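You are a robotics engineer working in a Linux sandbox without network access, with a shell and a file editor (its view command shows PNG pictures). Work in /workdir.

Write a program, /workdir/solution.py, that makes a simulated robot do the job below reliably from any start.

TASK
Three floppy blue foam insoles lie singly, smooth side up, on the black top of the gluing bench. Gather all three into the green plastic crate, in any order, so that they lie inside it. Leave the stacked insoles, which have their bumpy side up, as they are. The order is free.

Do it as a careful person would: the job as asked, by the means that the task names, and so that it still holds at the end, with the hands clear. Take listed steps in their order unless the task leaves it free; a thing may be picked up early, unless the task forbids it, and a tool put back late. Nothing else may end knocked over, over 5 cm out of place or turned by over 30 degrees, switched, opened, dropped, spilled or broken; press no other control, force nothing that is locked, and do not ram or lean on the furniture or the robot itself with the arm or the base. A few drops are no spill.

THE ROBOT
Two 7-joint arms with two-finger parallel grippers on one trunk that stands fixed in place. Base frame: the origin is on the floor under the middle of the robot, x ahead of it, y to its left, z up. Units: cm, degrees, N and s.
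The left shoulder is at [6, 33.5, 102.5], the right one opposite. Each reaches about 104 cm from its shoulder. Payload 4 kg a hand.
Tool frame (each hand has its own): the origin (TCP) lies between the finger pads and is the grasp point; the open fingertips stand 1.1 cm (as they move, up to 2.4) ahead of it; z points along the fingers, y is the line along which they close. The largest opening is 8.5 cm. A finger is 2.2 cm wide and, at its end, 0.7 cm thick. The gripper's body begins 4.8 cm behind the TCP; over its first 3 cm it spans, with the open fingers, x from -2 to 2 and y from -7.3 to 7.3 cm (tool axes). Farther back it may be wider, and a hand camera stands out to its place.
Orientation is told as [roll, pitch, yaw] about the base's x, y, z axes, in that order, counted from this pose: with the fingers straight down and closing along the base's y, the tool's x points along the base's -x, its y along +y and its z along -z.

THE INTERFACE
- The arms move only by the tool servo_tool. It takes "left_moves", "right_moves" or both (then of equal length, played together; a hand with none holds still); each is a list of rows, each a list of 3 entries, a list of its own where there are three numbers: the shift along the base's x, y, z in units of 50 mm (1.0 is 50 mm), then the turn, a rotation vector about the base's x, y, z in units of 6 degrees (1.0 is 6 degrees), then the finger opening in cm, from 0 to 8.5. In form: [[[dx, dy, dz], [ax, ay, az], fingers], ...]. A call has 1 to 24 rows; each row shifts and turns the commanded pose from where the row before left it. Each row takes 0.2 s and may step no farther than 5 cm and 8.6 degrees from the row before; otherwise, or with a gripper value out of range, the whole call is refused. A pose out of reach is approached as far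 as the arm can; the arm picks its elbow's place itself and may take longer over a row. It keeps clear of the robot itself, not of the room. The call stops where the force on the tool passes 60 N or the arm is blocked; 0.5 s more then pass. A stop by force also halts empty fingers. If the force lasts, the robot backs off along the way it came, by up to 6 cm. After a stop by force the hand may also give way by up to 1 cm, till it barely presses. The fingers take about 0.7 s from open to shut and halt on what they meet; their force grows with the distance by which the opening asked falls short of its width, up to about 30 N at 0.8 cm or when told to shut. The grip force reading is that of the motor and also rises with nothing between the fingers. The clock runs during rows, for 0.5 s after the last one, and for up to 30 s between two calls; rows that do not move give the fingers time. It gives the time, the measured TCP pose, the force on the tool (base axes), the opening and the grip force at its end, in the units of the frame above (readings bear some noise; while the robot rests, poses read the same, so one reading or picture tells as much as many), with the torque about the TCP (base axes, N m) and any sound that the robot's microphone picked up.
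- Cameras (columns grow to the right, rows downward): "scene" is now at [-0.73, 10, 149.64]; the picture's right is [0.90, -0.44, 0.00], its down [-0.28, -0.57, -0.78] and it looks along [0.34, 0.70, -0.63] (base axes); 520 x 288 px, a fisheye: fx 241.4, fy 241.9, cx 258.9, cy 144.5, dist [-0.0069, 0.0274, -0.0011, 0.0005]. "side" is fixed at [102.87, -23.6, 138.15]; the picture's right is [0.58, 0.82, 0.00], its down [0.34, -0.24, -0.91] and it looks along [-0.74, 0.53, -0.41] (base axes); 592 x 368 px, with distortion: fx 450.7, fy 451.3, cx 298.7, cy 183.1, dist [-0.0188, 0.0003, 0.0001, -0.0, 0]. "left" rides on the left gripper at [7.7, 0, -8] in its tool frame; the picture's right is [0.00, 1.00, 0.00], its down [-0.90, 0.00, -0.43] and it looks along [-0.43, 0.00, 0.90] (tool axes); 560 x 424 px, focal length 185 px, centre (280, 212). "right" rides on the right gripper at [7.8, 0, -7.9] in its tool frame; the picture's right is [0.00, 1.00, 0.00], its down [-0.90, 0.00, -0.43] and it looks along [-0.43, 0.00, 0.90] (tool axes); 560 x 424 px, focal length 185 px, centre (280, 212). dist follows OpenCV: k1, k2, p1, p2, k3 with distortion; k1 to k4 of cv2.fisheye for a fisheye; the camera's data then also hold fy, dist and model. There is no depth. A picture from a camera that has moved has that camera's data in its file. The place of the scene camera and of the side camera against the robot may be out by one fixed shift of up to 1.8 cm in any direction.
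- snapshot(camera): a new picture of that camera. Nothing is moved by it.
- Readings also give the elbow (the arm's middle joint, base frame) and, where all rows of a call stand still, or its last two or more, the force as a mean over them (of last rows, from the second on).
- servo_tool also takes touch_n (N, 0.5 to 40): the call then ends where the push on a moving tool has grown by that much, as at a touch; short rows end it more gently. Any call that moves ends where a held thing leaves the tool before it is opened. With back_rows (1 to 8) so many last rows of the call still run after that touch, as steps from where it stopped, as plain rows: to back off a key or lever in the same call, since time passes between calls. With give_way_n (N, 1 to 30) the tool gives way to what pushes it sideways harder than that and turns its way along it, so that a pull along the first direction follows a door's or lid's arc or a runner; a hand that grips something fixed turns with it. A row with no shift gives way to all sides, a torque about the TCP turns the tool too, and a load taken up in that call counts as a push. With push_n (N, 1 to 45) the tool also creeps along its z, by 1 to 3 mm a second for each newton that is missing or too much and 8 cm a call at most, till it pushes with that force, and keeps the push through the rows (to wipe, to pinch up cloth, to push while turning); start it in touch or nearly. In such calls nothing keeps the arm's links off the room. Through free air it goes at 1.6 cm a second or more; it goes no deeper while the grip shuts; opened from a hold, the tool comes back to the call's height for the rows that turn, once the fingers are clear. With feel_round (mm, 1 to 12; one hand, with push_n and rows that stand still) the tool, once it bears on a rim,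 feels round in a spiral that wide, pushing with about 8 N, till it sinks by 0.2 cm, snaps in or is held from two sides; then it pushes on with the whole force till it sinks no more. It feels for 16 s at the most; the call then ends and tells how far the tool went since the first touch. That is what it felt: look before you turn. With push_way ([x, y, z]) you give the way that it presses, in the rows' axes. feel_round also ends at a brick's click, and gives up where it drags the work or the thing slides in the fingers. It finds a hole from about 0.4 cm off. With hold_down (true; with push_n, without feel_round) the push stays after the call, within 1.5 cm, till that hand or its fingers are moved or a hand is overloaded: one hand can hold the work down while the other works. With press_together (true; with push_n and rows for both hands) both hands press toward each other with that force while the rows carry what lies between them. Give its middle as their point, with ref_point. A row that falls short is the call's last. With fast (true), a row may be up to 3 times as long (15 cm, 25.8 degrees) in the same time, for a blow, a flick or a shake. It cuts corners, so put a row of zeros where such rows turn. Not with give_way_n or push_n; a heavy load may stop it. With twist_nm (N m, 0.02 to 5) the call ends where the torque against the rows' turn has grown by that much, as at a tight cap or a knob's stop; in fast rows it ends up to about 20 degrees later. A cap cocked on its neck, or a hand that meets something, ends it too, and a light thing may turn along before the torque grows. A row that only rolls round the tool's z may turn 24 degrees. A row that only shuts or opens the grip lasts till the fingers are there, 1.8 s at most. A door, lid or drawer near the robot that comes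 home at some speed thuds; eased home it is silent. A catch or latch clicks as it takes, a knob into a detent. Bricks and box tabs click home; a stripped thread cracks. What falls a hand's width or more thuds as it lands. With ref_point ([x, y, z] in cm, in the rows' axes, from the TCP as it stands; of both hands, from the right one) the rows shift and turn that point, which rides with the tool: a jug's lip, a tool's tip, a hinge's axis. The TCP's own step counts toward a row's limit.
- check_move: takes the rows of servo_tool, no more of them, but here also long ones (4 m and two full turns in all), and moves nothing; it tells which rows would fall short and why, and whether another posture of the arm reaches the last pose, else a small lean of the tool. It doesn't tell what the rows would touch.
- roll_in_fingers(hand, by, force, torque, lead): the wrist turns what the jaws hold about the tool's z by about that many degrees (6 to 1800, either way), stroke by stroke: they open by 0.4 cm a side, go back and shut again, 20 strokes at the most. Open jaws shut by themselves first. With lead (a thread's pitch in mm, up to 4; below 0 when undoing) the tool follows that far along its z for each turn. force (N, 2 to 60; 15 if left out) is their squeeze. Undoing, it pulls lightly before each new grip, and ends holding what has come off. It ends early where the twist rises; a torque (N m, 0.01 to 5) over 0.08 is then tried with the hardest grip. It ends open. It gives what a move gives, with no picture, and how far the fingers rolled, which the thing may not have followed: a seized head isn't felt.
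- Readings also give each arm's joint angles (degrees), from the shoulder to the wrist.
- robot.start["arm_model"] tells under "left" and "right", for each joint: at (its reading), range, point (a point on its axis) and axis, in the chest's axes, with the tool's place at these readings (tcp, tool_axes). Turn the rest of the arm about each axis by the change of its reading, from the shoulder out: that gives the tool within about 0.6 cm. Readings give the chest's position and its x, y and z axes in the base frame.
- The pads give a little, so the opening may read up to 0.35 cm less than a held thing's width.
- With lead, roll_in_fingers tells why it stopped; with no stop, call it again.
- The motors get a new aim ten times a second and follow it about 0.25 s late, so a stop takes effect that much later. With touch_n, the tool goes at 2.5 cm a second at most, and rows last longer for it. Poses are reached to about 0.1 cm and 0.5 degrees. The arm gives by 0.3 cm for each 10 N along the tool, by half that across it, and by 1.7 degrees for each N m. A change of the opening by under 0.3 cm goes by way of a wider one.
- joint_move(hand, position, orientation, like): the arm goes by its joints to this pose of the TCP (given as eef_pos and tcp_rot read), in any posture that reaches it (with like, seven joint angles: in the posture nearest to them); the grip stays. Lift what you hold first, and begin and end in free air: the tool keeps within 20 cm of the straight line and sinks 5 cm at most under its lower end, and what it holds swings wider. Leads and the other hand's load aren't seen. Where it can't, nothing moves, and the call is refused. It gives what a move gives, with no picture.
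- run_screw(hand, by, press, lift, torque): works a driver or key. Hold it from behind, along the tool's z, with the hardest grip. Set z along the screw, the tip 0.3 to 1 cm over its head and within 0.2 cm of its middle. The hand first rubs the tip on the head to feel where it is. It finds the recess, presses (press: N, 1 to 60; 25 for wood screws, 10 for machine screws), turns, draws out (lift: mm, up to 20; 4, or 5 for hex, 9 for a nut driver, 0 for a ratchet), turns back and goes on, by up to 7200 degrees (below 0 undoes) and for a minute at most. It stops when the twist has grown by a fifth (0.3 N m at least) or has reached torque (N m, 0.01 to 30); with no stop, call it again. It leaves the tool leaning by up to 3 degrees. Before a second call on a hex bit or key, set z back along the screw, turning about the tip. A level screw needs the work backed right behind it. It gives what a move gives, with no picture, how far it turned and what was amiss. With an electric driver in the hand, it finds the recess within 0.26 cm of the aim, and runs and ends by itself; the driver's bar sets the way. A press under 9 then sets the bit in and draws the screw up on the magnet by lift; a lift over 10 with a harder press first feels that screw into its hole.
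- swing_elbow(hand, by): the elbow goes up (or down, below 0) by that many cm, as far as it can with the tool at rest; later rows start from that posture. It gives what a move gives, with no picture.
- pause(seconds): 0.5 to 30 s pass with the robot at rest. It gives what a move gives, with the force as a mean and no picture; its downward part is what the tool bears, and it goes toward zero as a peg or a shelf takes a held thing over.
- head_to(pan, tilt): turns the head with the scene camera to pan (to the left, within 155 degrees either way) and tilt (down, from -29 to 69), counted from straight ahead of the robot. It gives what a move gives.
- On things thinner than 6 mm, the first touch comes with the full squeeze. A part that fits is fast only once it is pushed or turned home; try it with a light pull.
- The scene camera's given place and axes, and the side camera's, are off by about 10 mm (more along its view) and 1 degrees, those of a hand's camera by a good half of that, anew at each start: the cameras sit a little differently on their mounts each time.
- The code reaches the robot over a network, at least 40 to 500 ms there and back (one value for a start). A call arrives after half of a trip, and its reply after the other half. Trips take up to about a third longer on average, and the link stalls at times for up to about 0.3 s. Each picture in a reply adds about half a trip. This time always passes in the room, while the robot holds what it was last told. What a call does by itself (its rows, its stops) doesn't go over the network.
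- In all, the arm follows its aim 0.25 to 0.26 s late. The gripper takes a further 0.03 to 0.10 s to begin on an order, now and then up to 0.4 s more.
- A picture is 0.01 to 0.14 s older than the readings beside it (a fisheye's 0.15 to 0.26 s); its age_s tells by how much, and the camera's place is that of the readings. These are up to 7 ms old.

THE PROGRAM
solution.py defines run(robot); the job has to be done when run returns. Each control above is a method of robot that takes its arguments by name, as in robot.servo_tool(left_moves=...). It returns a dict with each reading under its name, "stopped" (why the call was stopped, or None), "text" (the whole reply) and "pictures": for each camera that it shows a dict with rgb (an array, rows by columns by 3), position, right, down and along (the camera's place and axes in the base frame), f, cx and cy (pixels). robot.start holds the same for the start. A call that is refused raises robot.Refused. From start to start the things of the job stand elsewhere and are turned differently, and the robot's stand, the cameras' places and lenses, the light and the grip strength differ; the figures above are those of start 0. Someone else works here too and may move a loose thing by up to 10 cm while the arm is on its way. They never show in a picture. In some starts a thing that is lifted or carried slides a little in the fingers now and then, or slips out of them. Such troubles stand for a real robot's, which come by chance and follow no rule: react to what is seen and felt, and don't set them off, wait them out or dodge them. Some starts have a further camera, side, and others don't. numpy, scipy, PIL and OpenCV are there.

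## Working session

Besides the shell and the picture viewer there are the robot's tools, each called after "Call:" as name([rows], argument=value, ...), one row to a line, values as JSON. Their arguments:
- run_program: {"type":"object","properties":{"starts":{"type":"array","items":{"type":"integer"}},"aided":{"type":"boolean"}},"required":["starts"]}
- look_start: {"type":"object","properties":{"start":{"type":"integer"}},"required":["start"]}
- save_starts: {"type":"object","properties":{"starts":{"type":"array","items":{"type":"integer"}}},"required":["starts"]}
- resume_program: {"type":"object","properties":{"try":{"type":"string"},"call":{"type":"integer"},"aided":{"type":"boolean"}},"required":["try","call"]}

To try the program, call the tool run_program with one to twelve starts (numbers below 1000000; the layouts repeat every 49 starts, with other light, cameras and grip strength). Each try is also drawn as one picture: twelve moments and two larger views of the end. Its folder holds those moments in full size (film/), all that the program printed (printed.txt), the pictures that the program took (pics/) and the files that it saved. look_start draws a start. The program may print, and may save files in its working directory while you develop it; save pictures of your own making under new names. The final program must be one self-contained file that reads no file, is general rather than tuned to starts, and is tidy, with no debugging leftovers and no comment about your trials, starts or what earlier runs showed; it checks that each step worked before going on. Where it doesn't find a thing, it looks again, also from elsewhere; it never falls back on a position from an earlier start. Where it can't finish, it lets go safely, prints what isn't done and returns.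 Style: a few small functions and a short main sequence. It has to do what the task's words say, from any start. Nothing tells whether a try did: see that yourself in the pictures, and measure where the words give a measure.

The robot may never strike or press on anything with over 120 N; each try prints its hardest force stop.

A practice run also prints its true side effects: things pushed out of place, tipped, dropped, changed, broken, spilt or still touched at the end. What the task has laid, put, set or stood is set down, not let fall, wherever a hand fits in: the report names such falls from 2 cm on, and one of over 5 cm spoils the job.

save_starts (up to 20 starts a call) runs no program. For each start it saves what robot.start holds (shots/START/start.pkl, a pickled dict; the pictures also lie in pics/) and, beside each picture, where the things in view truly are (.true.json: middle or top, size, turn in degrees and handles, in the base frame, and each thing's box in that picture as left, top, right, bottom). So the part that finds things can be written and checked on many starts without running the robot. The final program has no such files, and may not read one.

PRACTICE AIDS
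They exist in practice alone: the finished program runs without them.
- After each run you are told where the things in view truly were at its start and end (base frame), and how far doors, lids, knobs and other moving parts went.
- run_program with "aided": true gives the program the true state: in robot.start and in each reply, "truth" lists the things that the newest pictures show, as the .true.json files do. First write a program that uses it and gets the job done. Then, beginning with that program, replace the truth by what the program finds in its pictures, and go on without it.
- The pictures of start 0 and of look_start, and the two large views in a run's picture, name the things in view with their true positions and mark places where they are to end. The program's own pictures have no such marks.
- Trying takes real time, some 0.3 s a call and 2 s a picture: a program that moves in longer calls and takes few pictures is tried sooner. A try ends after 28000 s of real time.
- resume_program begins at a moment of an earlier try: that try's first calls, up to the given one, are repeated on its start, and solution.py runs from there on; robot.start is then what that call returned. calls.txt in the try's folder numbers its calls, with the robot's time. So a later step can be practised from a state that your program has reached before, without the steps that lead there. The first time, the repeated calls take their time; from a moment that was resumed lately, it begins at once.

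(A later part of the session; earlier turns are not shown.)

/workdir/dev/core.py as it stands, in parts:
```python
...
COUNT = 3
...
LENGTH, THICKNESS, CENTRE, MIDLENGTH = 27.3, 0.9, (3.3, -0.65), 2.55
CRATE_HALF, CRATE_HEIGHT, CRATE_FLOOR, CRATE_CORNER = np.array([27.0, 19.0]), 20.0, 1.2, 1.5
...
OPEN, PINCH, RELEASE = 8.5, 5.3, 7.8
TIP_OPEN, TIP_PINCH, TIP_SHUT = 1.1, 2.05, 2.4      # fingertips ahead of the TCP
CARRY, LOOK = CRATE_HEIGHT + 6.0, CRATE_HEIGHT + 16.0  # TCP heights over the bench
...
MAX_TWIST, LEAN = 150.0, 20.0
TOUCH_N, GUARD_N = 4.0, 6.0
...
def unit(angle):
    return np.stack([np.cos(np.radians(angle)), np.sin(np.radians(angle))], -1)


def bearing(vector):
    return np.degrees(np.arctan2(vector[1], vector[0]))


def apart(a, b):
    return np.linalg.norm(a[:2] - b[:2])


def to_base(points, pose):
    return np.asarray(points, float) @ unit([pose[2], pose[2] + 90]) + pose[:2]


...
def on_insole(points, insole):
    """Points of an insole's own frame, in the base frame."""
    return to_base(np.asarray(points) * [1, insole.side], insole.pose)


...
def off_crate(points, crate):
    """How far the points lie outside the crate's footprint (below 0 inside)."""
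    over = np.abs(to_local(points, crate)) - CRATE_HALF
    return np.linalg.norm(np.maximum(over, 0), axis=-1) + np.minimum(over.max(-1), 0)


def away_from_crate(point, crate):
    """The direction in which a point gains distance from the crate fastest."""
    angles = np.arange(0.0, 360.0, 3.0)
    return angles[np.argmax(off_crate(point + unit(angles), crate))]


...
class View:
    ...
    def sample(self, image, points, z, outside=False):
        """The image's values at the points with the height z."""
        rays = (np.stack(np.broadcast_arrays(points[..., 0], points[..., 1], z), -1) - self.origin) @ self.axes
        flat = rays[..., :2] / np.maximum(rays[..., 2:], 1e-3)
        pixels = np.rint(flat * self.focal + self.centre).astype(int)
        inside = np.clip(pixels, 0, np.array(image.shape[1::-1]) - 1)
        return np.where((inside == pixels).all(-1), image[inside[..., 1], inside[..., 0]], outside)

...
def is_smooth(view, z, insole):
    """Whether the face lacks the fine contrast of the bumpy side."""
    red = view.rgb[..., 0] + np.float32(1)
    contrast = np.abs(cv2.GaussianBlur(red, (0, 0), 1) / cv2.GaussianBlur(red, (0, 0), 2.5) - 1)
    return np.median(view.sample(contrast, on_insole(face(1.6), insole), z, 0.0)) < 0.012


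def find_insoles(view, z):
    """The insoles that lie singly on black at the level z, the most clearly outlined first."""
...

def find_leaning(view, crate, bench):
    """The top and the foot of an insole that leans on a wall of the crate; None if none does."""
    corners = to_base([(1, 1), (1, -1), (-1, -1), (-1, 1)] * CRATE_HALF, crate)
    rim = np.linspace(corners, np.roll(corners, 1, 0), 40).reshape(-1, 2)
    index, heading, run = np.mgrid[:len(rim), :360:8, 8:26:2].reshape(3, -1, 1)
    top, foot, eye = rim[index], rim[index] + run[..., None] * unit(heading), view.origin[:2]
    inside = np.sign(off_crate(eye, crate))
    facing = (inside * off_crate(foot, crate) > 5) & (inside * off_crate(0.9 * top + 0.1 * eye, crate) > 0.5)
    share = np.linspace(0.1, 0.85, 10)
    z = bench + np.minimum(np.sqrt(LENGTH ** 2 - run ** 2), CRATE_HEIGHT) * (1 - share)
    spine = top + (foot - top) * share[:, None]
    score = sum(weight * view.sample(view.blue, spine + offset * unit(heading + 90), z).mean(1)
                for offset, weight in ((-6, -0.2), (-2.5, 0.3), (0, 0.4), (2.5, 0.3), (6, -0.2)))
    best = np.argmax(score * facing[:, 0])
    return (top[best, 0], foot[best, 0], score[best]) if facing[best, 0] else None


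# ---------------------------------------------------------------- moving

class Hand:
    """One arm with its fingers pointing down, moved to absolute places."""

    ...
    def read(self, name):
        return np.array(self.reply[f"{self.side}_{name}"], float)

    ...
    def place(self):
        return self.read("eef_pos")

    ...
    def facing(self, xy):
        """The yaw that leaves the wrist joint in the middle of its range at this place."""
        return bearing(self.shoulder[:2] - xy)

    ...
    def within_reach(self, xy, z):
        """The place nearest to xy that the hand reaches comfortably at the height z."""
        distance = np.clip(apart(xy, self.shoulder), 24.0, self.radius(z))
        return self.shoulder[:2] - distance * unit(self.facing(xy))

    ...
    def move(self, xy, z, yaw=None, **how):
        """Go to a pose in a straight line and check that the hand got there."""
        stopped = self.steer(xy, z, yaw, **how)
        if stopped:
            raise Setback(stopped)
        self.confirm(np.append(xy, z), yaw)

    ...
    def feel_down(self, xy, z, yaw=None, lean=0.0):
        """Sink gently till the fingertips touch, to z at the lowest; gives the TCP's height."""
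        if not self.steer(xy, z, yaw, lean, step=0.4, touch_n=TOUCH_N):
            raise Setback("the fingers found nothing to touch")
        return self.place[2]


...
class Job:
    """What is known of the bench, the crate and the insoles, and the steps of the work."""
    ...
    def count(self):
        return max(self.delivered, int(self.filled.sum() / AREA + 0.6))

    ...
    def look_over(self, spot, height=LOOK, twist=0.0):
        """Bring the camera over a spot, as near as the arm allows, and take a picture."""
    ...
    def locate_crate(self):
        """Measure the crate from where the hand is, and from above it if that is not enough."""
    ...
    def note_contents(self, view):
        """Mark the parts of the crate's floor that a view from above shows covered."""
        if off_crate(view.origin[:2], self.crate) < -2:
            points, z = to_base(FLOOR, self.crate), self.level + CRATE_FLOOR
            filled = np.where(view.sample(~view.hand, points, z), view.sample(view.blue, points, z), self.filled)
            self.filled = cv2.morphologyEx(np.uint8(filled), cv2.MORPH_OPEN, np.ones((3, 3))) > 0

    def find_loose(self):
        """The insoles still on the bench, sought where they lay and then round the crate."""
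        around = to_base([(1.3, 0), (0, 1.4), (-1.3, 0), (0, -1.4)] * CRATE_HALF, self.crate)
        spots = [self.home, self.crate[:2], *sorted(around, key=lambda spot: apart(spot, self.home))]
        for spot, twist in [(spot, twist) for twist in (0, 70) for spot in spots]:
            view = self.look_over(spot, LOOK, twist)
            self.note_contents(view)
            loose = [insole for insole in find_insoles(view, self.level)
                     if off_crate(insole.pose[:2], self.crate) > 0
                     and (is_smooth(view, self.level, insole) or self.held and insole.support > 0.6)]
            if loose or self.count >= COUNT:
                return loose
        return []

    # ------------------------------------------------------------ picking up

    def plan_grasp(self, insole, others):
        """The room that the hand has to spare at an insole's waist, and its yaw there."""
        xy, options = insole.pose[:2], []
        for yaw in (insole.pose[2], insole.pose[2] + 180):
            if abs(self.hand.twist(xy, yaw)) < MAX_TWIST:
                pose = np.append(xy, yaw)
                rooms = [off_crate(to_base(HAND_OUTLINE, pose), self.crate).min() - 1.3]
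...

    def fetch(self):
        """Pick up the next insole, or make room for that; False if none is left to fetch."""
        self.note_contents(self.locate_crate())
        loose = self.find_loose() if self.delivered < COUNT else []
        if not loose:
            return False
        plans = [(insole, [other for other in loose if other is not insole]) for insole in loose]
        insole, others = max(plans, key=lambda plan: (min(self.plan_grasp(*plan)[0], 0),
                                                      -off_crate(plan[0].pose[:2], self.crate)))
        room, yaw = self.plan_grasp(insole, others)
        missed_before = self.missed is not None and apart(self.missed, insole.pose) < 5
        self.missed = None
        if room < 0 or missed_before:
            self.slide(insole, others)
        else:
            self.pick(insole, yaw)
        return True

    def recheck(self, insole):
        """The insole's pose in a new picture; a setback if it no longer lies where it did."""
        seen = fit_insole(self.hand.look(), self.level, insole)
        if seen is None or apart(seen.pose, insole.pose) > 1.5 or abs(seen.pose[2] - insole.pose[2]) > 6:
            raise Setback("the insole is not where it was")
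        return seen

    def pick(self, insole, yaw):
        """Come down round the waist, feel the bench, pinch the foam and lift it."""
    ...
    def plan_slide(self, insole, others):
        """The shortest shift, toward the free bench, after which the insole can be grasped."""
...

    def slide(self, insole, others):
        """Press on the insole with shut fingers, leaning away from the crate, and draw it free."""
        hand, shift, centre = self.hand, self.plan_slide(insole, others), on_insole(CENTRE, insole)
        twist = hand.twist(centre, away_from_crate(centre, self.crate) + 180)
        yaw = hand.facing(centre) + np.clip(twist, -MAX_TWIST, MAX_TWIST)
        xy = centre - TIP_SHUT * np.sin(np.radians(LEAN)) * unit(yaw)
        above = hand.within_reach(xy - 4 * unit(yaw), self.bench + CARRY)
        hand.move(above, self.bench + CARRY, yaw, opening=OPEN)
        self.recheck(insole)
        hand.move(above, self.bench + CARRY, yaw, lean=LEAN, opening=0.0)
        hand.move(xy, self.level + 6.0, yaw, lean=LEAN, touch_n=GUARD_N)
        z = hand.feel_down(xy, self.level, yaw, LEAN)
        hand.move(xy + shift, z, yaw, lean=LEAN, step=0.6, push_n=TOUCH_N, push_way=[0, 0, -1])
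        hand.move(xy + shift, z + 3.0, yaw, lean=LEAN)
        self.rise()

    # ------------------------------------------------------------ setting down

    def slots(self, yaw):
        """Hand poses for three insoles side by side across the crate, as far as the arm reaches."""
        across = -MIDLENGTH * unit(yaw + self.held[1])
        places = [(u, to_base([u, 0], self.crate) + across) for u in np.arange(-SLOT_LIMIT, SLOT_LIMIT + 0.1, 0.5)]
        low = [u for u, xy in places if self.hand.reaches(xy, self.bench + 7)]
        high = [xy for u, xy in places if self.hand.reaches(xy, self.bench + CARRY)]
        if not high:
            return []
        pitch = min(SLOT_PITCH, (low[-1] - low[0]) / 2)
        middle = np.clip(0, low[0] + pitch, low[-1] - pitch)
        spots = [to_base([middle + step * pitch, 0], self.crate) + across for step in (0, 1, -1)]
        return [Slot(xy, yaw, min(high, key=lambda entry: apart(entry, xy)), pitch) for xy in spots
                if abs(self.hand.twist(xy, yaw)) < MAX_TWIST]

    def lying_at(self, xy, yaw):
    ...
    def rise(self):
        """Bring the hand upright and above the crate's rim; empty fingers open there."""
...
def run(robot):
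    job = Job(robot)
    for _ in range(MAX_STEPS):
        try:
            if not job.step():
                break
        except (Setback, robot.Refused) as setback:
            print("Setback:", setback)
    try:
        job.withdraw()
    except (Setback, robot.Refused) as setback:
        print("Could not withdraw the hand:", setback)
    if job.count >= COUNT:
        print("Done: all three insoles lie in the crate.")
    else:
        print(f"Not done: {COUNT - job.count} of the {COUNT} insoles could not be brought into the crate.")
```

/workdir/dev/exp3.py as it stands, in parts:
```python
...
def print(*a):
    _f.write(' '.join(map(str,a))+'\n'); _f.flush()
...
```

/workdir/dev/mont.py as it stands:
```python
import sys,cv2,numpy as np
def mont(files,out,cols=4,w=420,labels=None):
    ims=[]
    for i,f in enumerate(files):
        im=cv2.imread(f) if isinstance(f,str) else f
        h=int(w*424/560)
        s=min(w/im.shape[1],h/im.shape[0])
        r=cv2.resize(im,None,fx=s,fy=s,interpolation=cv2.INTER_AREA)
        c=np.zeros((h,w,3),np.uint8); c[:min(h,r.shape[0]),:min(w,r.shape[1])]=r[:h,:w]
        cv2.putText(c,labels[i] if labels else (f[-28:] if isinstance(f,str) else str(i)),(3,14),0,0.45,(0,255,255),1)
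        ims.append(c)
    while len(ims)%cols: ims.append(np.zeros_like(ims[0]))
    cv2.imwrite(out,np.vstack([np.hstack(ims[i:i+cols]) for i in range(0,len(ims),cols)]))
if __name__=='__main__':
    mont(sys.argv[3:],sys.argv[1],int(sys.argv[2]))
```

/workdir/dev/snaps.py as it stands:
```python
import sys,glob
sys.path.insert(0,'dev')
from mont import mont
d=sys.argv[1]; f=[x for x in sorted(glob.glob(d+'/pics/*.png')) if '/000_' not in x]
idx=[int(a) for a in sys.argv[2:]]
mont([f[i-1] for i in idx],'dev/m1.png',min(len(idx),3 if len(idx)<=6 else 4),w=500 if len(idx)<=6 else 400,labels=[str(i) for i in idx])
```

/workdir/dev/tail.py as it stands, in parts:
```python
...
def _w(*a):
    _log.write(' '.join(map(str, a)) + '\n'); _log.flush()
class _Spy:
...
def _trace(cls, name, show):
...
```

```bash
cd /workdir && python3 - <<'E'
p='dev/core.py'; s=open(p).read()
def rep(a,b):
    global s
    assert s.count(a)==1,(a,s.count(a))
    s=s.replace(a,b)
def cut(a,b,new):
    global s
    i=s.index(a); j=s.index(b,i)
    s=s[:i]+new+s[j:]
cut('def find_leaning','# ---------------------------------------------------------------- moving','''def find_leaning(view, crate, bench):
    """Where an insole leans on a wall of the crate, and its way down; None if none is seen to."""
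    corners = to_base([(1, 1), (1, -1), (-1, -1), (-1, 1)] * CRATE_HALF, crate)
    rim = np.linspace(corners, np.roll(corners, 1, 0), 40).reshape(-1, 2)
    index, heading, run = np.mgrid[:len(rim), :360:8, 8:26:2].reshape(3, -1, 1)
    top, way, eye = rim[index], unit(heading), view.origin[:2]
    side = np.sign(off_crate(eye, crate))
    in_sight = ((side * off_crate(top + run[..., None] * way, crate) > 5)
                & (side * off_crate(0.9 * top + 0.1 * eye, crate) > 0.5))
    share = np.linspace(0.1, 0.85, 10)
    spine = top + (run * share)[..., None] * way
    z = bench + np.minimum(np.sqrt(LENGTH ** 2 - run ** 2), CRATE_HEIGHT) * (1 - share)
    score = sum(weight * np.mean(in_sight & view.sample(view.blue, spine + offset * unit(heading + 90), z), 1)
                for offset, weight in ((-6, -0.2), (-2.5, 0.3), (0, 0.4), (2.5, 0.3), (6, -0.2)))
    if score.max() < 0.85:
        return None
    best = score > score.max() - 0.01
    return top[best, 0].mean(0), unit(bearing(way[best, 0].mean(0)))


''')
cut('    def find_loose(self):','    # ------------------------------------------------------------ picking up','''    def search(self):
        """Views of where the insoles lay, of the crate and, if some are missing, from all round."""
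        around = to_base([(1.4, 0), (0, 1.6), (-1.4, 0), (0, -1.6)] * CRATE_HALF, self.crate)
        for twist in (0, 70):
            yield from (self.look_over(spot, LOOK, twist) for spot in (self.home, self.crate[:2]))
            for spot in sorted(around, key=lambda spot: apart(spot, self.home)):
                if self.count >= COUNT:
                    return
                yield self.look_over(spot, LOOK, twist)

    def find_loose(self, view):
        """The insoles that lie singly on the bench; one that has fallen may show either side."""
        return [insole for insole in find_insoles(view, self.level)
                if off_crate(insole.pose[:2], self.crate) > 0
                and (is_smooth(view, self.level, insole) or self.held and insole.support > 0.6)]

''')
cut('    def fetch(self):','        plans = [','''    def fetch(self):
        """Deal with the next insole that does not lie in the crate; False if none is found."""
        self.note_contents(self.locate_crate())
        for view in self.search() if self.delivered < COUNT else []:
            self.note_contents(view)
            loose = self.find_loose(view)
            if loose:
                self.take_one(loose)
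                return True
            leaning = self.held and find_leaning(view, self.crate, self.bench)
            if leaning:
                self.lay_flat(*leaning)
                return True
        return False

    def take_one(self, loose):
        """Pick up the insole that is easiest to grasp, or make room for that."""
''')
rep('''            self.pick(insole, yaw)
        return True
''','''            self.pick(insole, yaw)
''')
cut('    def slide(self, insole, others):','    # ------------------------------------------------------------ setting down','''    def slide(self, insole, others):
        """Draw an insole free, with the hand leaning away from the crate."""
        centre = on_insole(CENTRE, insole)
        self.hover(centre, away_from_crate(centre, self.crate))
        self.recheck(insole)
        self.drag(centre, self.plan_slide(insole, others), LEAN)

    def lay_flat(self, top, way):
        """Draw a leaning insole off the crate's wall."""
        self.filled[:] = False
        spot = top + way * 8.0 / max(abs(off_crate(top + way, self.crate)), 0.5)
        self.hover(spot, bearing(way))
        self.drag(spot, 9.0 * way, 0.0)

    def hover(self, spot, away):
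        """Wait over a spot, with the hand's camera on the side given by a bearing."""
        hand, z = self.hand, self.bench + CARRY
        yaw = hand.facing(spot) + np.clip(hand.twist(spot, away + 180), -MAX_TWIST, MAX_TWIST)
        hand.move(hand.within_reach(spot - 5 * unit(yaw), z), z, yaw, opening=OPEN)

    def drag(self, spot, shift, lean):
        """Press lightly on the insole at a spot with shut fingers, and draw it along."""
        hand, yaw = self.hand, self.hand.yaw
        xy = spot - TIP_SHUT * np.sin(np.radians(lean)) * unit(yaw)
        hand.move(hand.place[:2], hand.place[2], yaw, lean=lean, opening=0.0)
        hand.move(xy, self.level + 6.0, yaw, lean=lean, touch_n=GUARD_N)
        z = hand.feel_down(xy, self.level, yaw, lean)
        hand.move(xy + shift, z, yaw, lean=lean, step=0.6, push_n=TOUCH_N, push_way=[0, 0, -1])
        hand.move(xy + shift, z + 3.0, yaw, lean=lean)
        self.rise()

''')
rep('''        print(f"Not done: {COUNT - job.count} of the {COUNT} insoles could not be brought into the crate.")''',
'''        print(f"Not done: only {job.count} of the {COUNT} insoles are seen to lie in the crate.")''')
open(p,'w').write(s)
E
cat >> dev/tail.py <<'E'
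_trace(Job, 'lay_flat', lambda j, r: '')
_fl = find_leaning
def find_leaning(*a):
    r = _fl(*a); _w('  == find_leaning', r); return r
E
cat > dev/slip2.py <<'E'

# ---- dev: emulated slips near the rim
_call0 = _Spy.__getattr__
_job = []
_init = Job.__init__
def _i(self, robot):
    _init(self, robot); _job.append(self)
Job.__init__ = _i
def _ga(s, name):
    f = _call0(s, name)
    if name != 'servo_tool':
        return f
    def call(**kw):
        if 'plan' not in s.__dict__:
            rng = np.random.default_rng(int(abs(s.start['left_eef_pos'][0] * 977 + s.start['left_wrist_force'][0] * 131 + s.start['left_wrist_force'][1] * 1310)) + SEED)
            s.plan = [int(rng.integers(0, 3)), rng.uniform(*RANGE)]; s.seen = 0
            _w('SLIPPLAN', s.plan)
        names = [x.name for x in _tb.extract_stack()]
        rows = kw.get('left_moves'); job = _job[-1]
        if rows and rows[0][2] == PINCH and len(rows) >= 4 and 'deliver' in names and 'touch_n' not in kw and 'set_down' not in names and sum(r[0][2] for r in rows) > 0.5:
            s.seen += 1
            if s.seen == s.plan[0] + 1:
                way = job.hand.place[:2] + 5 * np.cumsum([r[0][:2] for r in rows], 0)
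                k = int(np.argmin(np.abs(off_crate(way, job.crate) - s.plan[1])))
                f(left_moves=rows[:k] + [[rows[k][0], rows[k][1], 7.6]])
                r = dict(f(left_moves=[[[0, 0, 0], [0, 0, 0], 7.6]] * 2 + [[[0, 0, 0], [0, 0, 0], PINCH]]))
                r['stopped'] = 'EMULATED slip'; _w('SLIP at', r['left_eef_pos'], off_crate(way[k], job.crate))
                return r
        return f(**kw)
    return call
_Spy.__getattr__ = _ga
SEED, RANGE = 0, (-10, 8)
E
cat dev/core.py dev/tail.py dev/slip.py > solution.py && python3 -c "import solution; print('ok')"
```

```text
ok
```

Call:
run_program(starts=[17], aided=true)

```text
start 17: the program ran to its end; ended at 257 s after 110 calls; force stops 0; side effects: none; picture: runs/037_start17/film.png
truly, at the start (base frame, cm): size 43 right insole middle [39.4, 23.0, 72.5]; spare crate top [33.8, 80.8, 73.2], turned -60.0 degrees; size 43 right insole middle [39.4, 35.0, 72.5]; size 43 right insole middle [39.4, 11.0, 72.5]
truly, at the end (base frame, cm): size 43 right insole middle [43.2, 71.3, 73.7]; spare crate top [33.8, 80.8, 73.2], turned -60.0 degrees; size 43 right insole middle [33.1, 80.8, 73.7]; size 43 right insole middle [35.7, 70.3, 74.4]
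truly, parts that move: glue roller turns from 0 (shut) to 360 (open) degrees: 0 at the start, 0 to 0 on the way, 0 at the end; pressure roller turns from 0 (shut) to 360 (open) degrees: 0 at the start, 0 to 0 on the way, 0 at the end; gluer switch turns from -45 (shut) to 45 (open) degrees: -45 at the start, -45 to -45 on the way, -45 at the end; belt switch turns from -45 (shut) to 45 (open) degrees: -45 at the start, -45 to -45 on the way, -45 at the end; belt speed dial turns from -45 (shut) to 45 (open) degrees: -45 at the start, -45 to -45 on the way, -45 at the end; heater switch turns from -45 (shut) to 45 (open) degrees: -45 at the start, -45 to -45 on the way, -45 at the end
Setback: EMULATED slip
Done: all three insoles lie in the crate.
```

```bash
cd /workdir && sed -n '/SLIP at/,$p' runs/037_start17/log.txt | cut -c1-210; python3 dev/snaps.py runs/037_start17 29 31 32 34 35 36
```

```text
SLIP at [33.9, 68.04, 105.32]
  !! deliver EMULATED slip
79 servo l t175 [33.9, 68.03, 105.32] [-0.2, -0.2, -159.1] F [0.5, -0.3, 0.0] w 8.53 g 0.0  _run_code/rise/move/steer
80 snap 29 _run_code/fetch/locate_crate/look
  == locate_crate [ 33.92  80.66 -59.61]
81 servo l t179 [32.05, 25.24, 107.55] [0.1, 0.3, 162.8] F [0.1, 0.2, -0.1] w 8.53 g 0.1  <genexpr>/look_over/move/steer
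82 snap 30 search/<genexpr>/look_over/look
  == find_loose ([], np.float64(2.329896907216495), 2)
  == find_leaning None
83 servo l t184 [30.05, 74.04, 108.12] [-0.3, 0.1, -120.5] F [0.3, -0.5, 0.5] w 8.53 g 0.0  <genexpr>/look_over/move/steer
84 snap 31 search/<genexpr>/look_over/look
  == find_loose ([], np.float64(2.3092783505154637), 2)
  == find_leaning (array([21.15, 64.87]), array([0.95, 0.32]))
85 servo l t189 [33.64, 69.15, 98.03] [0.1, -0.3, -161.4] F [0.4, -1.1, -0.5] w 8.53 g 0.1  lay_flat/hover/move/steer
86 servo l t190 [33.65, 69.21, 97.92] [-0.1, 0.1, -161.4] F [-1.1, 0.3, -0.7] w 0.0 g 25.3  lay_flat/drag/move/steer
87 servo l t199 [28.82, 67.56, 79.18] [-0.1, 0.0, -161.4] F [0.7, 0.0, 1.3] w 0.0 g 25.2  lay_flat/drag/move/steer
88 servo l t201 [28.86, 67.57, 77.51] [-0.1, 0.1, -161.4] F [0.2, 0.6, 2.5] w 0.0 g 25.7 stopped in row 6 (left hand): the force on the tool changed by as much as was asked; the commanded pose now lies on the r
89 servo l t205 [37.22, 70.28, 77.13] [0.4, -0.1, -161.2] F [-4.4, -1.3, 3.9] w 0.0 g 25.1  lay_flat/drag/move/steer
90 servo l t206 [37.57, 70.36, 80.37] [-0.2, 0.1, -161.3] F [0.0, -0.7, -1.8] w 0.0 g 25.4  lay_flat/drag/move/steer
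91 servo l t207 [37.39, 70.5, 98.14] [0.2, 0.3, -161.3] F [-0.2, 0.4, -0.1] w 0.0 g 25.9  drag/rise/move/steer
92 servo l t209 [37.47, 70.43, 98.05] [-0.1, 0.0, -161.4] F [0.0, 0.9, 1.0] w 8.52 g 0.1  drag/rise/move/steer
  == lay_flat 
93 snap 32 _run_code/fetch/locate_crate/look
  == locate_crate [ 33.89  80.62 -59.54]
94 servo l t212 [31.98, 25.41, 108.1] [-0.1, 0.0, 162.7] F [0.0, 0.1, 0.9] w 8.52 g 0.1  <genexpr>/look_over/move/steer
95 snap 33 search/<genexpr>/look_over/look
  == find_loose ([], np.float64(2.381443298969072), 2)
  == find_leaning None
96 servo l t217 [30.21, 73.99, 107.54] [0.3, -0.3, -120.6] F [0.0, 1.7, -0.4] w 8.52 g 0.0  <genexpr>/look_over/move/steer
97 snap 34 search/<genexpr>/look_over/look
  == find_loose ([], np.float64(2.3711340206185567), 2)
  == find_leaning None
98 servo l t222 [45.8, 45.54, 108.42] [-0.2, 0.3, -163.1] F [-0.2, 0.0, -0.6] w 8.52 g 0.0  search/look_over/move/steer
99 snap 35 fetch/search/look_over/look
  == find_loose ([], np.float64(2.3711340206185567), 2)
  == find_leaning None
100 servo l t226 [7.3, 57.9, 107.84] [0.0, -0.4, -92.5] F [0.7, -0.4, -0.4] w 8.52 g 0.1  search/look_over/move/steer
101 snap 36 fetch/search/look_over/look
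  == find_loose ([], np.float64(2.3711340206185567), 2)
  == find_leaning None
102 servo l t232 [46.65, 80.54, 107.92] [0.1, 0.4, -131.0] F [0.6, 0.2, -0.5] w 8.52 g 0.0  search/look_over/move/steer
103 snap 37 fetch/search/look_over/look
  == find_loose ([], np.float64(2.3711340206185567), 2)
  == find_leaning None
104 servo l t236 [13.06, 95.87, 107.87] [0.3, -0.2, -96.3] F [0.1, -0.6, -0.1] w 8.52 g 0.0  search/look_over/move/steer
105 snap 38 fetch/search/look_over/look
  == find_loose ([], np.float64(2.3711340206185567), 2)
  == find_leaning None
106 servo l t244 [35.04, 16.94, 108.2] [-0.2, 0.0, -126.8] F [0.0, 0.5, -0.3] w 8.52 g 0.0  <genexpr>/look_over/move/steer
107 snap 39 search/<genexpr>/look_over/look
  == find_loose ([], np.float64(2.3711340206185567), 2)
  == find_leaning None
108 servo l t250 [38.75, 74.78, 108.17] [-0.3, -0.2, -50.8] F [-0.3, -1.0, 0.0] w 8.52 g 0.0  <genexpr>/look_over/move/steer
109 snap 40 search/<genexpr>/look_over/look
  == find_loose ([], np.float64(2.4072164948453607), 2)
  == find_leaning None
110 servo l t257 [39.33, 23.24, 107.91] [0.0, 0.2, 162.9] F [-0.3, 1.1, 0.1] w 8.52 g 0.0  _run_code/withdraw/move/steer
```

View /workdir/dev/m1.png

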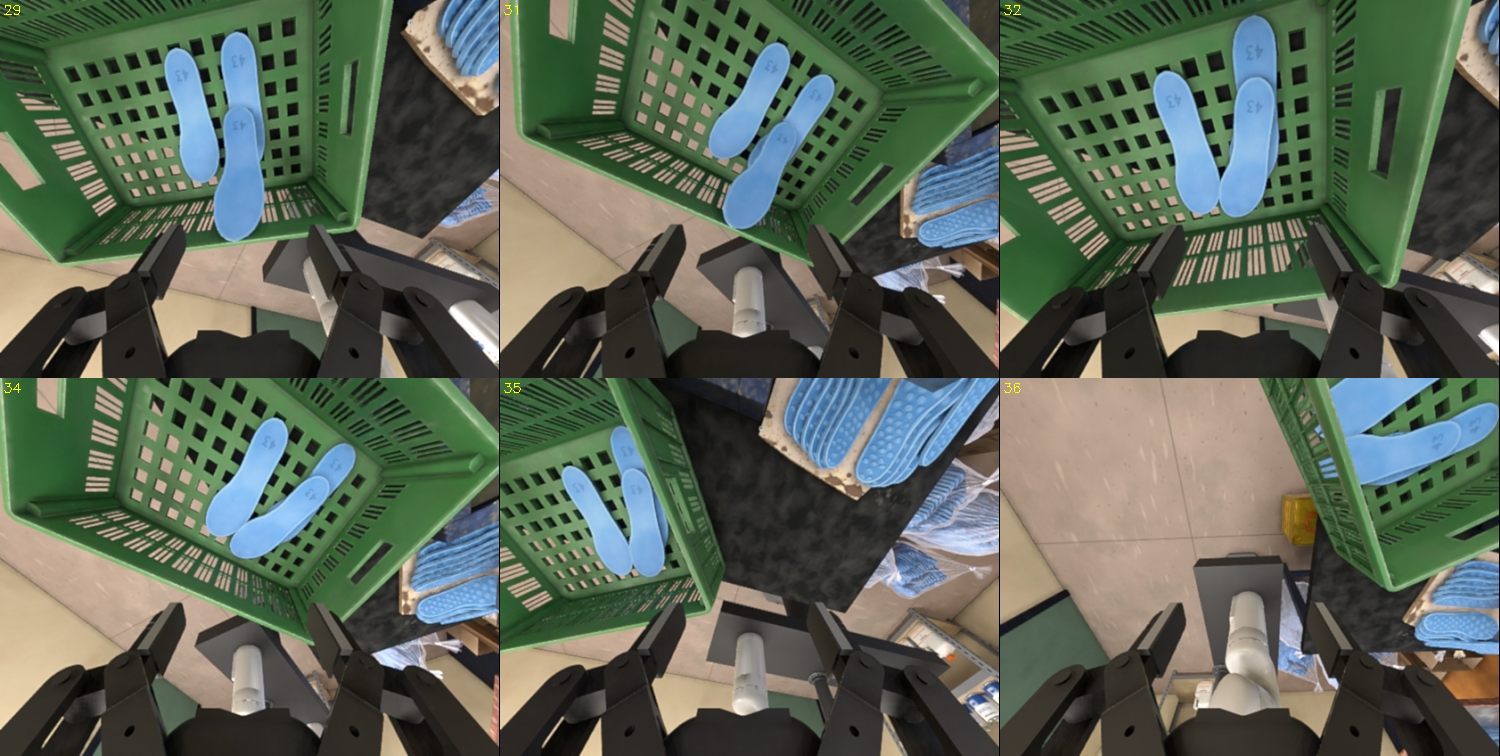

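```bash
cd /workdir && sed -i 's|self.filled.sum() / AREA + 0.6)|self.filled.sum() / AREA + 0.75)|' dev/core.py && cat dev/core.py dev/tail.py dev/slip2.py > solution.py && python3 -c "import solution; print('ok')"
```

```text
ok
```

Call:
run_program(starts=[0,1,3,5,6,7,8,9,10,11,12,14], aided=true)

```text
start 0: the program ran to its end; ended at 218 s after 109 calls; force stops 0; side effects: none; picture: runs/038_start0/film.png
truly, at the start (base frame, cm): size 43 right insole middle [39.4, 23.0, 72.5]; spare crate top [31.9, 77.8, 73.2], turned -52.0 degrees; size 43 right insole middle [39.4, 35.0, 72.5]; size 43 right insole middle [39.4, 11.0, 72.5]
truly, at the end (base frame, cm): size 43 right insole middle [37.5, 69.7, 73.7]; spare crate top [31.9, 77.8, 73.2], turned -52.0 degrees; size 43 right insole middle [31.0, 77.8, 73.7]; size 43 right insole middle [24.3, 86.6, 73.7]
truly, parts that move: glue roller turns from 0 (shut) to 360 (open) degrees: 0 at the start, 0 to 0 on the way, 0 at the end; pressure roller turns from 0 (shut) to 360 (open) degrees: 0 at the start, 0 to 0 on the way, 0 at the end; gluer switch turns from -45 (shut) to 45 (open) degrees: -45 at the start, -45 to -45 on the way, -45 at the end; belt switch turns from -45 (shut) to 45 (open) degrees: -45 at the start, -45 to -45 on the way, -45 at the end; belt speed dial turns from -45 (shut) to 45 (open) degrees: -45 at the start, -45 to -45 on the way, -45 at the end
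Setback: EMULATED slip
Done: all three insoles lie in the crate.

start 1: the program ran to its end; ended at 267 s after 123 calls; force stops 0; side effects: none; picture: runs/038_start1/film.png
truly, at the start (base frame, cm): size 43 right insole middle [39.4, 18.0, 72.5]; spare crate top [29.4, 74.8, 73.2], turned -54.0 degrees; size 43 right insole middle [39.4, 30.0, 72.5]; size 43 right insole middle [39.4, 6.0, 72.5]
truly, at the end (base frame, cm): size 43 right insole middle [28.6, 74.6, 73.7]; spare crate top [29.4, 74.8, 73.2], turned -54.0 degrees; size 43 right insole middle [22.9, 82.6, 73.8]; size 43 right insole middle [35.0, 65.9, 73.7]
truly, parts that move: glue roller turns from 0 (shut) to 360 (open) degrees: 0 at the start, 0 to 0 on the way, 0 at the end; pressure roller turns from 0 (shut) to 360 (open) degrees: 0 at the start, 0 to 0 on the way, 0 at the end; gluer switch turns from -45 (shut) to 45 (open) degrees: -45 at the start, -45 to -45 on the way, -45 at the end; belt switch turns from -45 (shut) to 45 (open) degrees: -45 at the start, -45 to -45 on the way, -45 at the end; belt speed dial turns from -45 (shut) to 45 (open) degrees: -45 at the start, -45 to -45 on the way, -45 at the end
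Setback: EMULATED slip
Setback: the crate is not where it was
Done: all three insoles lie in the crate.

start 3: the program ran to its end; ended at 260 s after 121 calls; force stops 0; side effects: none; picture: runs/038_start3/film.png
truly, at the start (base frame, cm): size 43 right insole middle [44.4, 28.0, 72.5]; spare crate top [39.0, 70.3, 73.2], turned 169.0 degrees; size 43 right insole middle [44.4, 40.0, 72.5]; size 43 right insole middle [44.4, 16.0, 72.5]
truly, at the end (base frame, cm): size 43 right insole middle [28.3, 71.2, 73.8]; spare crate top [39.0, 70.3, 73.2], turned 169.0 degrees; size 43 right insole middle [38.3, 69.6, 73.7]; size 43 right insole middle [49.5, 67.9, 73.7]
truly, parts that move: glue roller turns from 0 (shut) to 360 (open) degrees: 0 at the start, 0 to 0 on the way, 0 at the end; pressure roller turns from 0 (shut) to 360 (open) degrees: 0 at the start, 0 to 0 on the way, 0 at the end
Setback: EMULATED slip
Done: all three insoles lie in the crate.

start 5: the program ran to its end; ended at 268 s after 121 calls; force stops 0; side effects: none; picture: runs/038_start5/film.png
truly, at the start (base frame, cm): size 43 right insole middle [39.4, 23.0, 72.5]; spare crate top [28.3, 76.7, 73.2], turned 17.0 degrees; size 43 right insole middle [39.4, 35.0, 72.5]; size 43 right insole middle [39.4, 11.0, 72.5]
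truly, at the end (base frame, cm): size 43 right insole middle [17.6, 72.7, 73.7]; spare crate top [28.3, 76.7, 73.2], turned 17.0 degrees; size 43 right insole middle [27.9, 75.8, 73.7]; size 43 right insole middle [38.5, 78.9, 73.7]
truly, parts that move: glue roller turns from 0 (shut) to 360 (open) degrees: 0 at the start, 0 to 0 on the way, 0 at the end; pressure roller turns from 0 (shut) to 360 (open) degrees: 0 at the start, 0 to 0 on the way, 0 at the end; gluer switch turns from -45 (shut) to 45 (open) degrees: -45 at the start, -45 to -45 on the way, -45 at the end; belt switch turns from -45 (shut) to 45 (open) degrees: -45 at the start, -45 to -45 on the way, -45 at the end; belt speed dial turns from -45 (shut) to 45 (open) degrees: -45 at the start, -45 to -45 on the way, -45 at the end
Setback: EMULATED slip
Done: all three insoles lie in the crate.

start 6: the program ran to its end; ended at 243 s after 107 calls; force stops 0; side effects: none; picture: runs/038_start6/film.png
truly, at the start (base frame, cm): size 43 right insole middle [39.4, 23.0, 72.5]; spare crate top [33.4, 75.3, 73.2], turned -12.0 degrees; size 43 right insole middle [39.4, 35.0, 72.5]; size 43 right insole middle [39.4, 11.0, 72.5]
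truly, at the end (base frame, cm): size 43 right insole middle [43.5, 72.2, 73.8]; spare crate top [33.4, 75.3, 73.2], turned -12.0 degrees; size 43 right insole middle [33.6, 74.4, 73.6]; size 43 right insole middle [21.9, 77.0, 73.7]
truly, parts that move: glue roller turns from 0 (shut) to 360 (open) degrees: 0 at the start, 0 to 0 on the way, 0 at the end; pressure roller turns from 0 (shut) to 360 (open) degrees: 0 at the start, 0 to 0 on the way, 0 at the end; heater switch turns from -45 (shut) to 45 (open) degrees: -45 at the start, -45 to -45 on the way, -45 at the end
Setback: EMULATED slip
Done: all three insoles lie in the crate.

start 7: the program ran to its end; ended at 309 s after 138 calls; force stops 0; side effects: none; picture: runs/038_start7/film.png
truly, at the start (base frame, cm): size 43 right insole middle [39.4, 23.0, 72.5]; spare crate top [29.9, 75.1, 73.2], turned 166.0 degrees; size 43 right insole middle [39.4, 35.0, 72.5]; size 43 right insole middle [39.4, 11.0, 72.5]
truly, at the end (base frame, cm): size 43 right insole middle [29.1, 74.7, 73.7]; spare crate top [29.9, 75.1, 73.2], turned 166.0 degrees; size 43 right insole middle [18.7, 77.7, 73.7]; size 43 right insole middle [39.9, 71.9, 73.7]
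truly, parts that move: glue roller turns from 0 (shut) to 360 (open) degrees: 0 at the start, 0 to 0 on the way, 0 at the end; pressure roller turns from 0 (shut) to 360 (open) degrees: 0 at the start, 0 to 0 on the way, 0 at the end; gluer switch turns from -45 (shut) to 45 (open) degrees: -45 at the start, -45 to -45 on the way, -45 at the end; belt switch turns from -45 (shut) to 45 (open) degrees: -45 at the start, -45 to -45 on the way, -45 at the end; belt speed dial turns from -45 (shut) to 45 (open) degrees: -45 at the start, -45 to -45 on the way, -45 at the end
Setback: EMULATED slip
Setback: the insole is not where it was
Setback: the insole is not where it was
Setback: the insole is not where it was
Done: all three insoles lie in the crate.

start 8: the program ran to its end; ended at 270 s after 123 calls; force stops 0; side effects: none; picture: runs/038_start8/film.png
truly, at the start (base frame, cm): size 43 right insole middle [39.4, 23.0, 72.5]; spare crate top [28.1, 74.1, 73.2], turned -19.0 degrees; size 43 right insole middle [39.4, 35.0, 72.5]; size 43 right insole middle [39.4, 11.0, 72.5]
truly, at the end (base frame, cm): size 43 right insole middle [27.0, 73.3, 73.7]; spare crate top [28.1, 74.1, 73.2], turned -19.0 degrees; size 43 right insole middle [18.1, 76.8, 73.8]; size 43 right insole middle [38.0, 70.1, 73.7]
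truly, parts that move: glue roller turns from 0 (shut) to 360 (open) degrees: 0 at the start, 0 to 0 on the way, 0 at the end; pressure roller turns from 0 (shut) to 360 (open) degrees: 0 at the start, 0 to 0 on the way, 0 at the end; gluer switch turns from -45 (shut) to 45 (open) degrees: -45 at the start, -45 to -45 on the way, -45 at the end; belt switch turns from -45 (shut) to 45 (open) degrees: -45 at the start, -45 to -45 on the way, -45 at the end; belt speed dial turns from -45 (shut) to 45 (open) degrees: -45 at the start, -45 to -45 on the way, -45 at the end
Setback: EMULATED slip
Done: all three insoles lie in the crate.

start 9: the program ran to its end; ended at 249 s after 123 calls; force stops 0; side effects: none; picture: runs/038_start9/film.png
truly, at the start (base frame, cm): size 43 right insole middle [39.4, 23.0, 72.5]; spare crate top [31.7, 78.7, 73.2], turned -42.0 degrees; size 43 right insole middle [39.4, 35.0, 72.5]; size 43 right insole middle [39.4, 11.0, 72.5]
truly, at the end (base frame, cm): size 43 right insole middle [30.4, 79.1, 73.7]; spare crate top [31.7, 78.7, 73.2], turned -42.0 degrees; size 43 right insole middle [22.9, 85.8, 73.7]; size 43 right insole middle [39.1, 71.3, 73.7]
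truly, parts that move: glue roller turns from 0 (shut) to 360 (open) degrees: 0 at the start, 0 to 0 on the way, 0 at the end; pressure roller turns from 0 (shut) to 360 (open) degrees: 0 at the start, 0 to 0 on the way, 0 at the end; gluer switch turns from -45 (shut) to 45 (open) degrees: -45 at the start, -45 to -45 on the way, -45 at the end
Setback: EMULATED slip
Done: all three insoles lie in the crate.

start 10: the program ran to its end; ended at 251 s after 121 calls; force stops 0; side effects: none; picture: runs/038_start10/film.png
truly, at the start (base frame, cm): size 43 right insole middle [39.4, 18.0, 72.5]; spare crate top [31.5, 69.1, 73.2], turned 43.0 degrees; size 43 right insole middle [39.4, 30.0, 72.5]; size 43 right insole middle [39.4, 6.0, 72.5]
truly, at the end (base frame, cm): size 43 right insole middle [23.6, 60.6, 73.7]; spare crate top [31.5, 69.1, 73.2], turned 43.0 degrees; size 43 right insole middle [31.2, 68.2, 73.7]; size 43 right insole middle [39.4, 75.6, 73.7]
truly, parts that move: glue roller turns from 0 (shut) to 360 (open) degrees: 0 at the start, 0 to 0 on the way, 0 at the end; pressure roller turns from 0 (shut) to 360 (open) degrees: 0 at the start, 0 to 0 on the way, 0 at the end; gluer switch turns from -45 (shut) to 45 (open) degrees: -45 at the start, -45 to -45 on the way, -45 at the end; belt switch turns from -45 (shut) to 45 (open) degrees: -45 at the start, -45 to -45 on the way, -45 at the end; belt speed dial turns from -45 (shut) to 45 (open) degrees: -45 at the start, -45 to -45 on the way, -45 at the end; heater switch turns from -45 (shut) to 45 (open) degrees: -45 at the start, -45 to -45 on the way, -45 at the end; temperature dial turns from -45 (shut) to 45 (open) degrees: 0 at the start, 0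 to 0 on the way, 0 at the end
Setback: EMULATED slip
Done: all three insoles lie in the crate.

start 11: the program ran to its end; ended at 259 s after 123 calls; force stops 0; side effects: none; picture: runs/038_start11/film.png
truly, at the start (base frame, cm): size 43 right insole middle [39.4, 18.0, 72.5]; spare crate top [29.0, 83.7, 73.2], turned -31.0 degrees; size 43 right insole middle [39.4, 30.0, 72.5]; size 43 right insole middle [39.4, 6.0, 72.5]
truly, at the end (base frame, cm): size 43 right insole middle [28.6, 83.4, 73.7]; spare crate top [29.0, 83.7, 73.2], turned -31.0 degrees; size 43 right insole middle [19.0, 89.4, 73.7]; size 43 right insole middle [37.5, 77.6, 73.7]
truly, parts that move: glue roller turns from 0 (shut) to 360 (open) degrees: 0 at the start, 0 to 0 on the way, 0 at the end; pressure roller turns from 0 (shut) to 360 (open) degrees: 0 at the start, 0 to 0 on the way, 0 at the end; gluer switch turns from -45 (shut) to 45 (open) degrees: -45 at the start, -45 to -45 on the way, -45 at the end
Setback: EMULATED slip
Done: all three insoles lie in the crate.

start 12: the program ran to its end; ended at 229 s after 89 calls; force stops 0; side effects: none; picture: runs/038_start12/film.png
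truly, at the start (base frame, cm): size 43 right insole middle [44.4, 28.0, 72.5]; spare crate top [34.7, 93.0, 73.2], turned 110.0 degrees; size 43 right insole middle [44.4, 40.0, 72.5]; size 43 right insole middle [44.4, 16.0, 72.5]
truly, at the end (base frame, cm): size 43 right insole middle [43.0, 74.8, 73.6]; spare crate top [34.7, 93.0, 73.2], turned 110.0 degrees; size 43 right insole middle [35.9, 91.9, 73.7]; size 43 right insole middle [32.0, 102.1, 73.7]
truly, parts that move: gluer switch turns from -45 (shut) to 45 (open) degrees: -45 at the start, -45 to -45 on the way, -45 at the end; glue roller turns from 0 (shut) to 360 (open) degrees: 0 at the start, 0 to 0 on the way, 0 at the end; pressure roller turns from 0 (shut) to 360 (open) degrees: 0 at the start, 0 to 0 on the way, 0 at the end; belt switch turns from -45 (shut) to 45 (open) degrees: -45 at the start, -45 to -45 on the way, -45 at the end; belt speed dial turns from -45 (shut) to 45 (open) degrees: -45 at the start, -45 to -45 on the way, -45 at the end; heater switch turns from -45 (shut) to 45 (open) degrees: -45 at the start, -45 to -45 on the way, -45 at the end; temperature dial turns from -45 (shut) to 45 (open) degrees: 0 at the start, 0 to 0 on the way, 0 at the end
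Setback: EMULATED slip
Done: all three insoles lie in the crate.

start 14: the program ran to its end; ended at 240 s after 109 calls; force stops 0; side effects: insole on the floor; picture: runs/038_start14/film.png
truly, at the start (base frame, cm): size 43 right insole middle [58.3, -4.5, 72.5]; spare crate top [81.5, 35.5, 73.2], turned 143.0 degrees; size 43 right insole middle [66.8, 4.0, 72.5]; size 43 right insole middle [49.8, -13.0, 72.5]
truly, at the end (base frame, cm): size 43 right insole middle [71.1, 43.9, 73.7]; spare crate top [81.5, 35.5, 73.2], turned 143.0 degrees; size 43 right insole middle [80.0, 37.4, 73.7]; size 43 right insole middle [34.9, 27.2, 0.5]; size 43 left insole middle [64.3, -74.1, 96.3]; size 43 left insole middle [63.1, -72.3, 92.0]; size 43 left insole middle [61.7, -70.4, 88.6]; size 43 left insole middle [62.2, -70.9, 89.5]; size 43 left insole middle [63.8, -72.8, 92.8]; size 43 left insole middle [64.0, -73.8, 93.7]; size 43 left insole middle [62.8, -72.3, 90.3]; size 43 left insole middle [63.6, -72.1, 91.1]; size 43 left insole middle [64.8, -74.4, 95.3]; size 43 left insole middle [62.2, -70.6, 87.7]; size 43 left insole middle [65.0, -73.9, 94.5]; size 43 left insole middle [62.2, -70.4, 86.9]
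Setback: EMULATED slip
Not done: only 2 of the 3 insoles are seen to lie in the crate.
```

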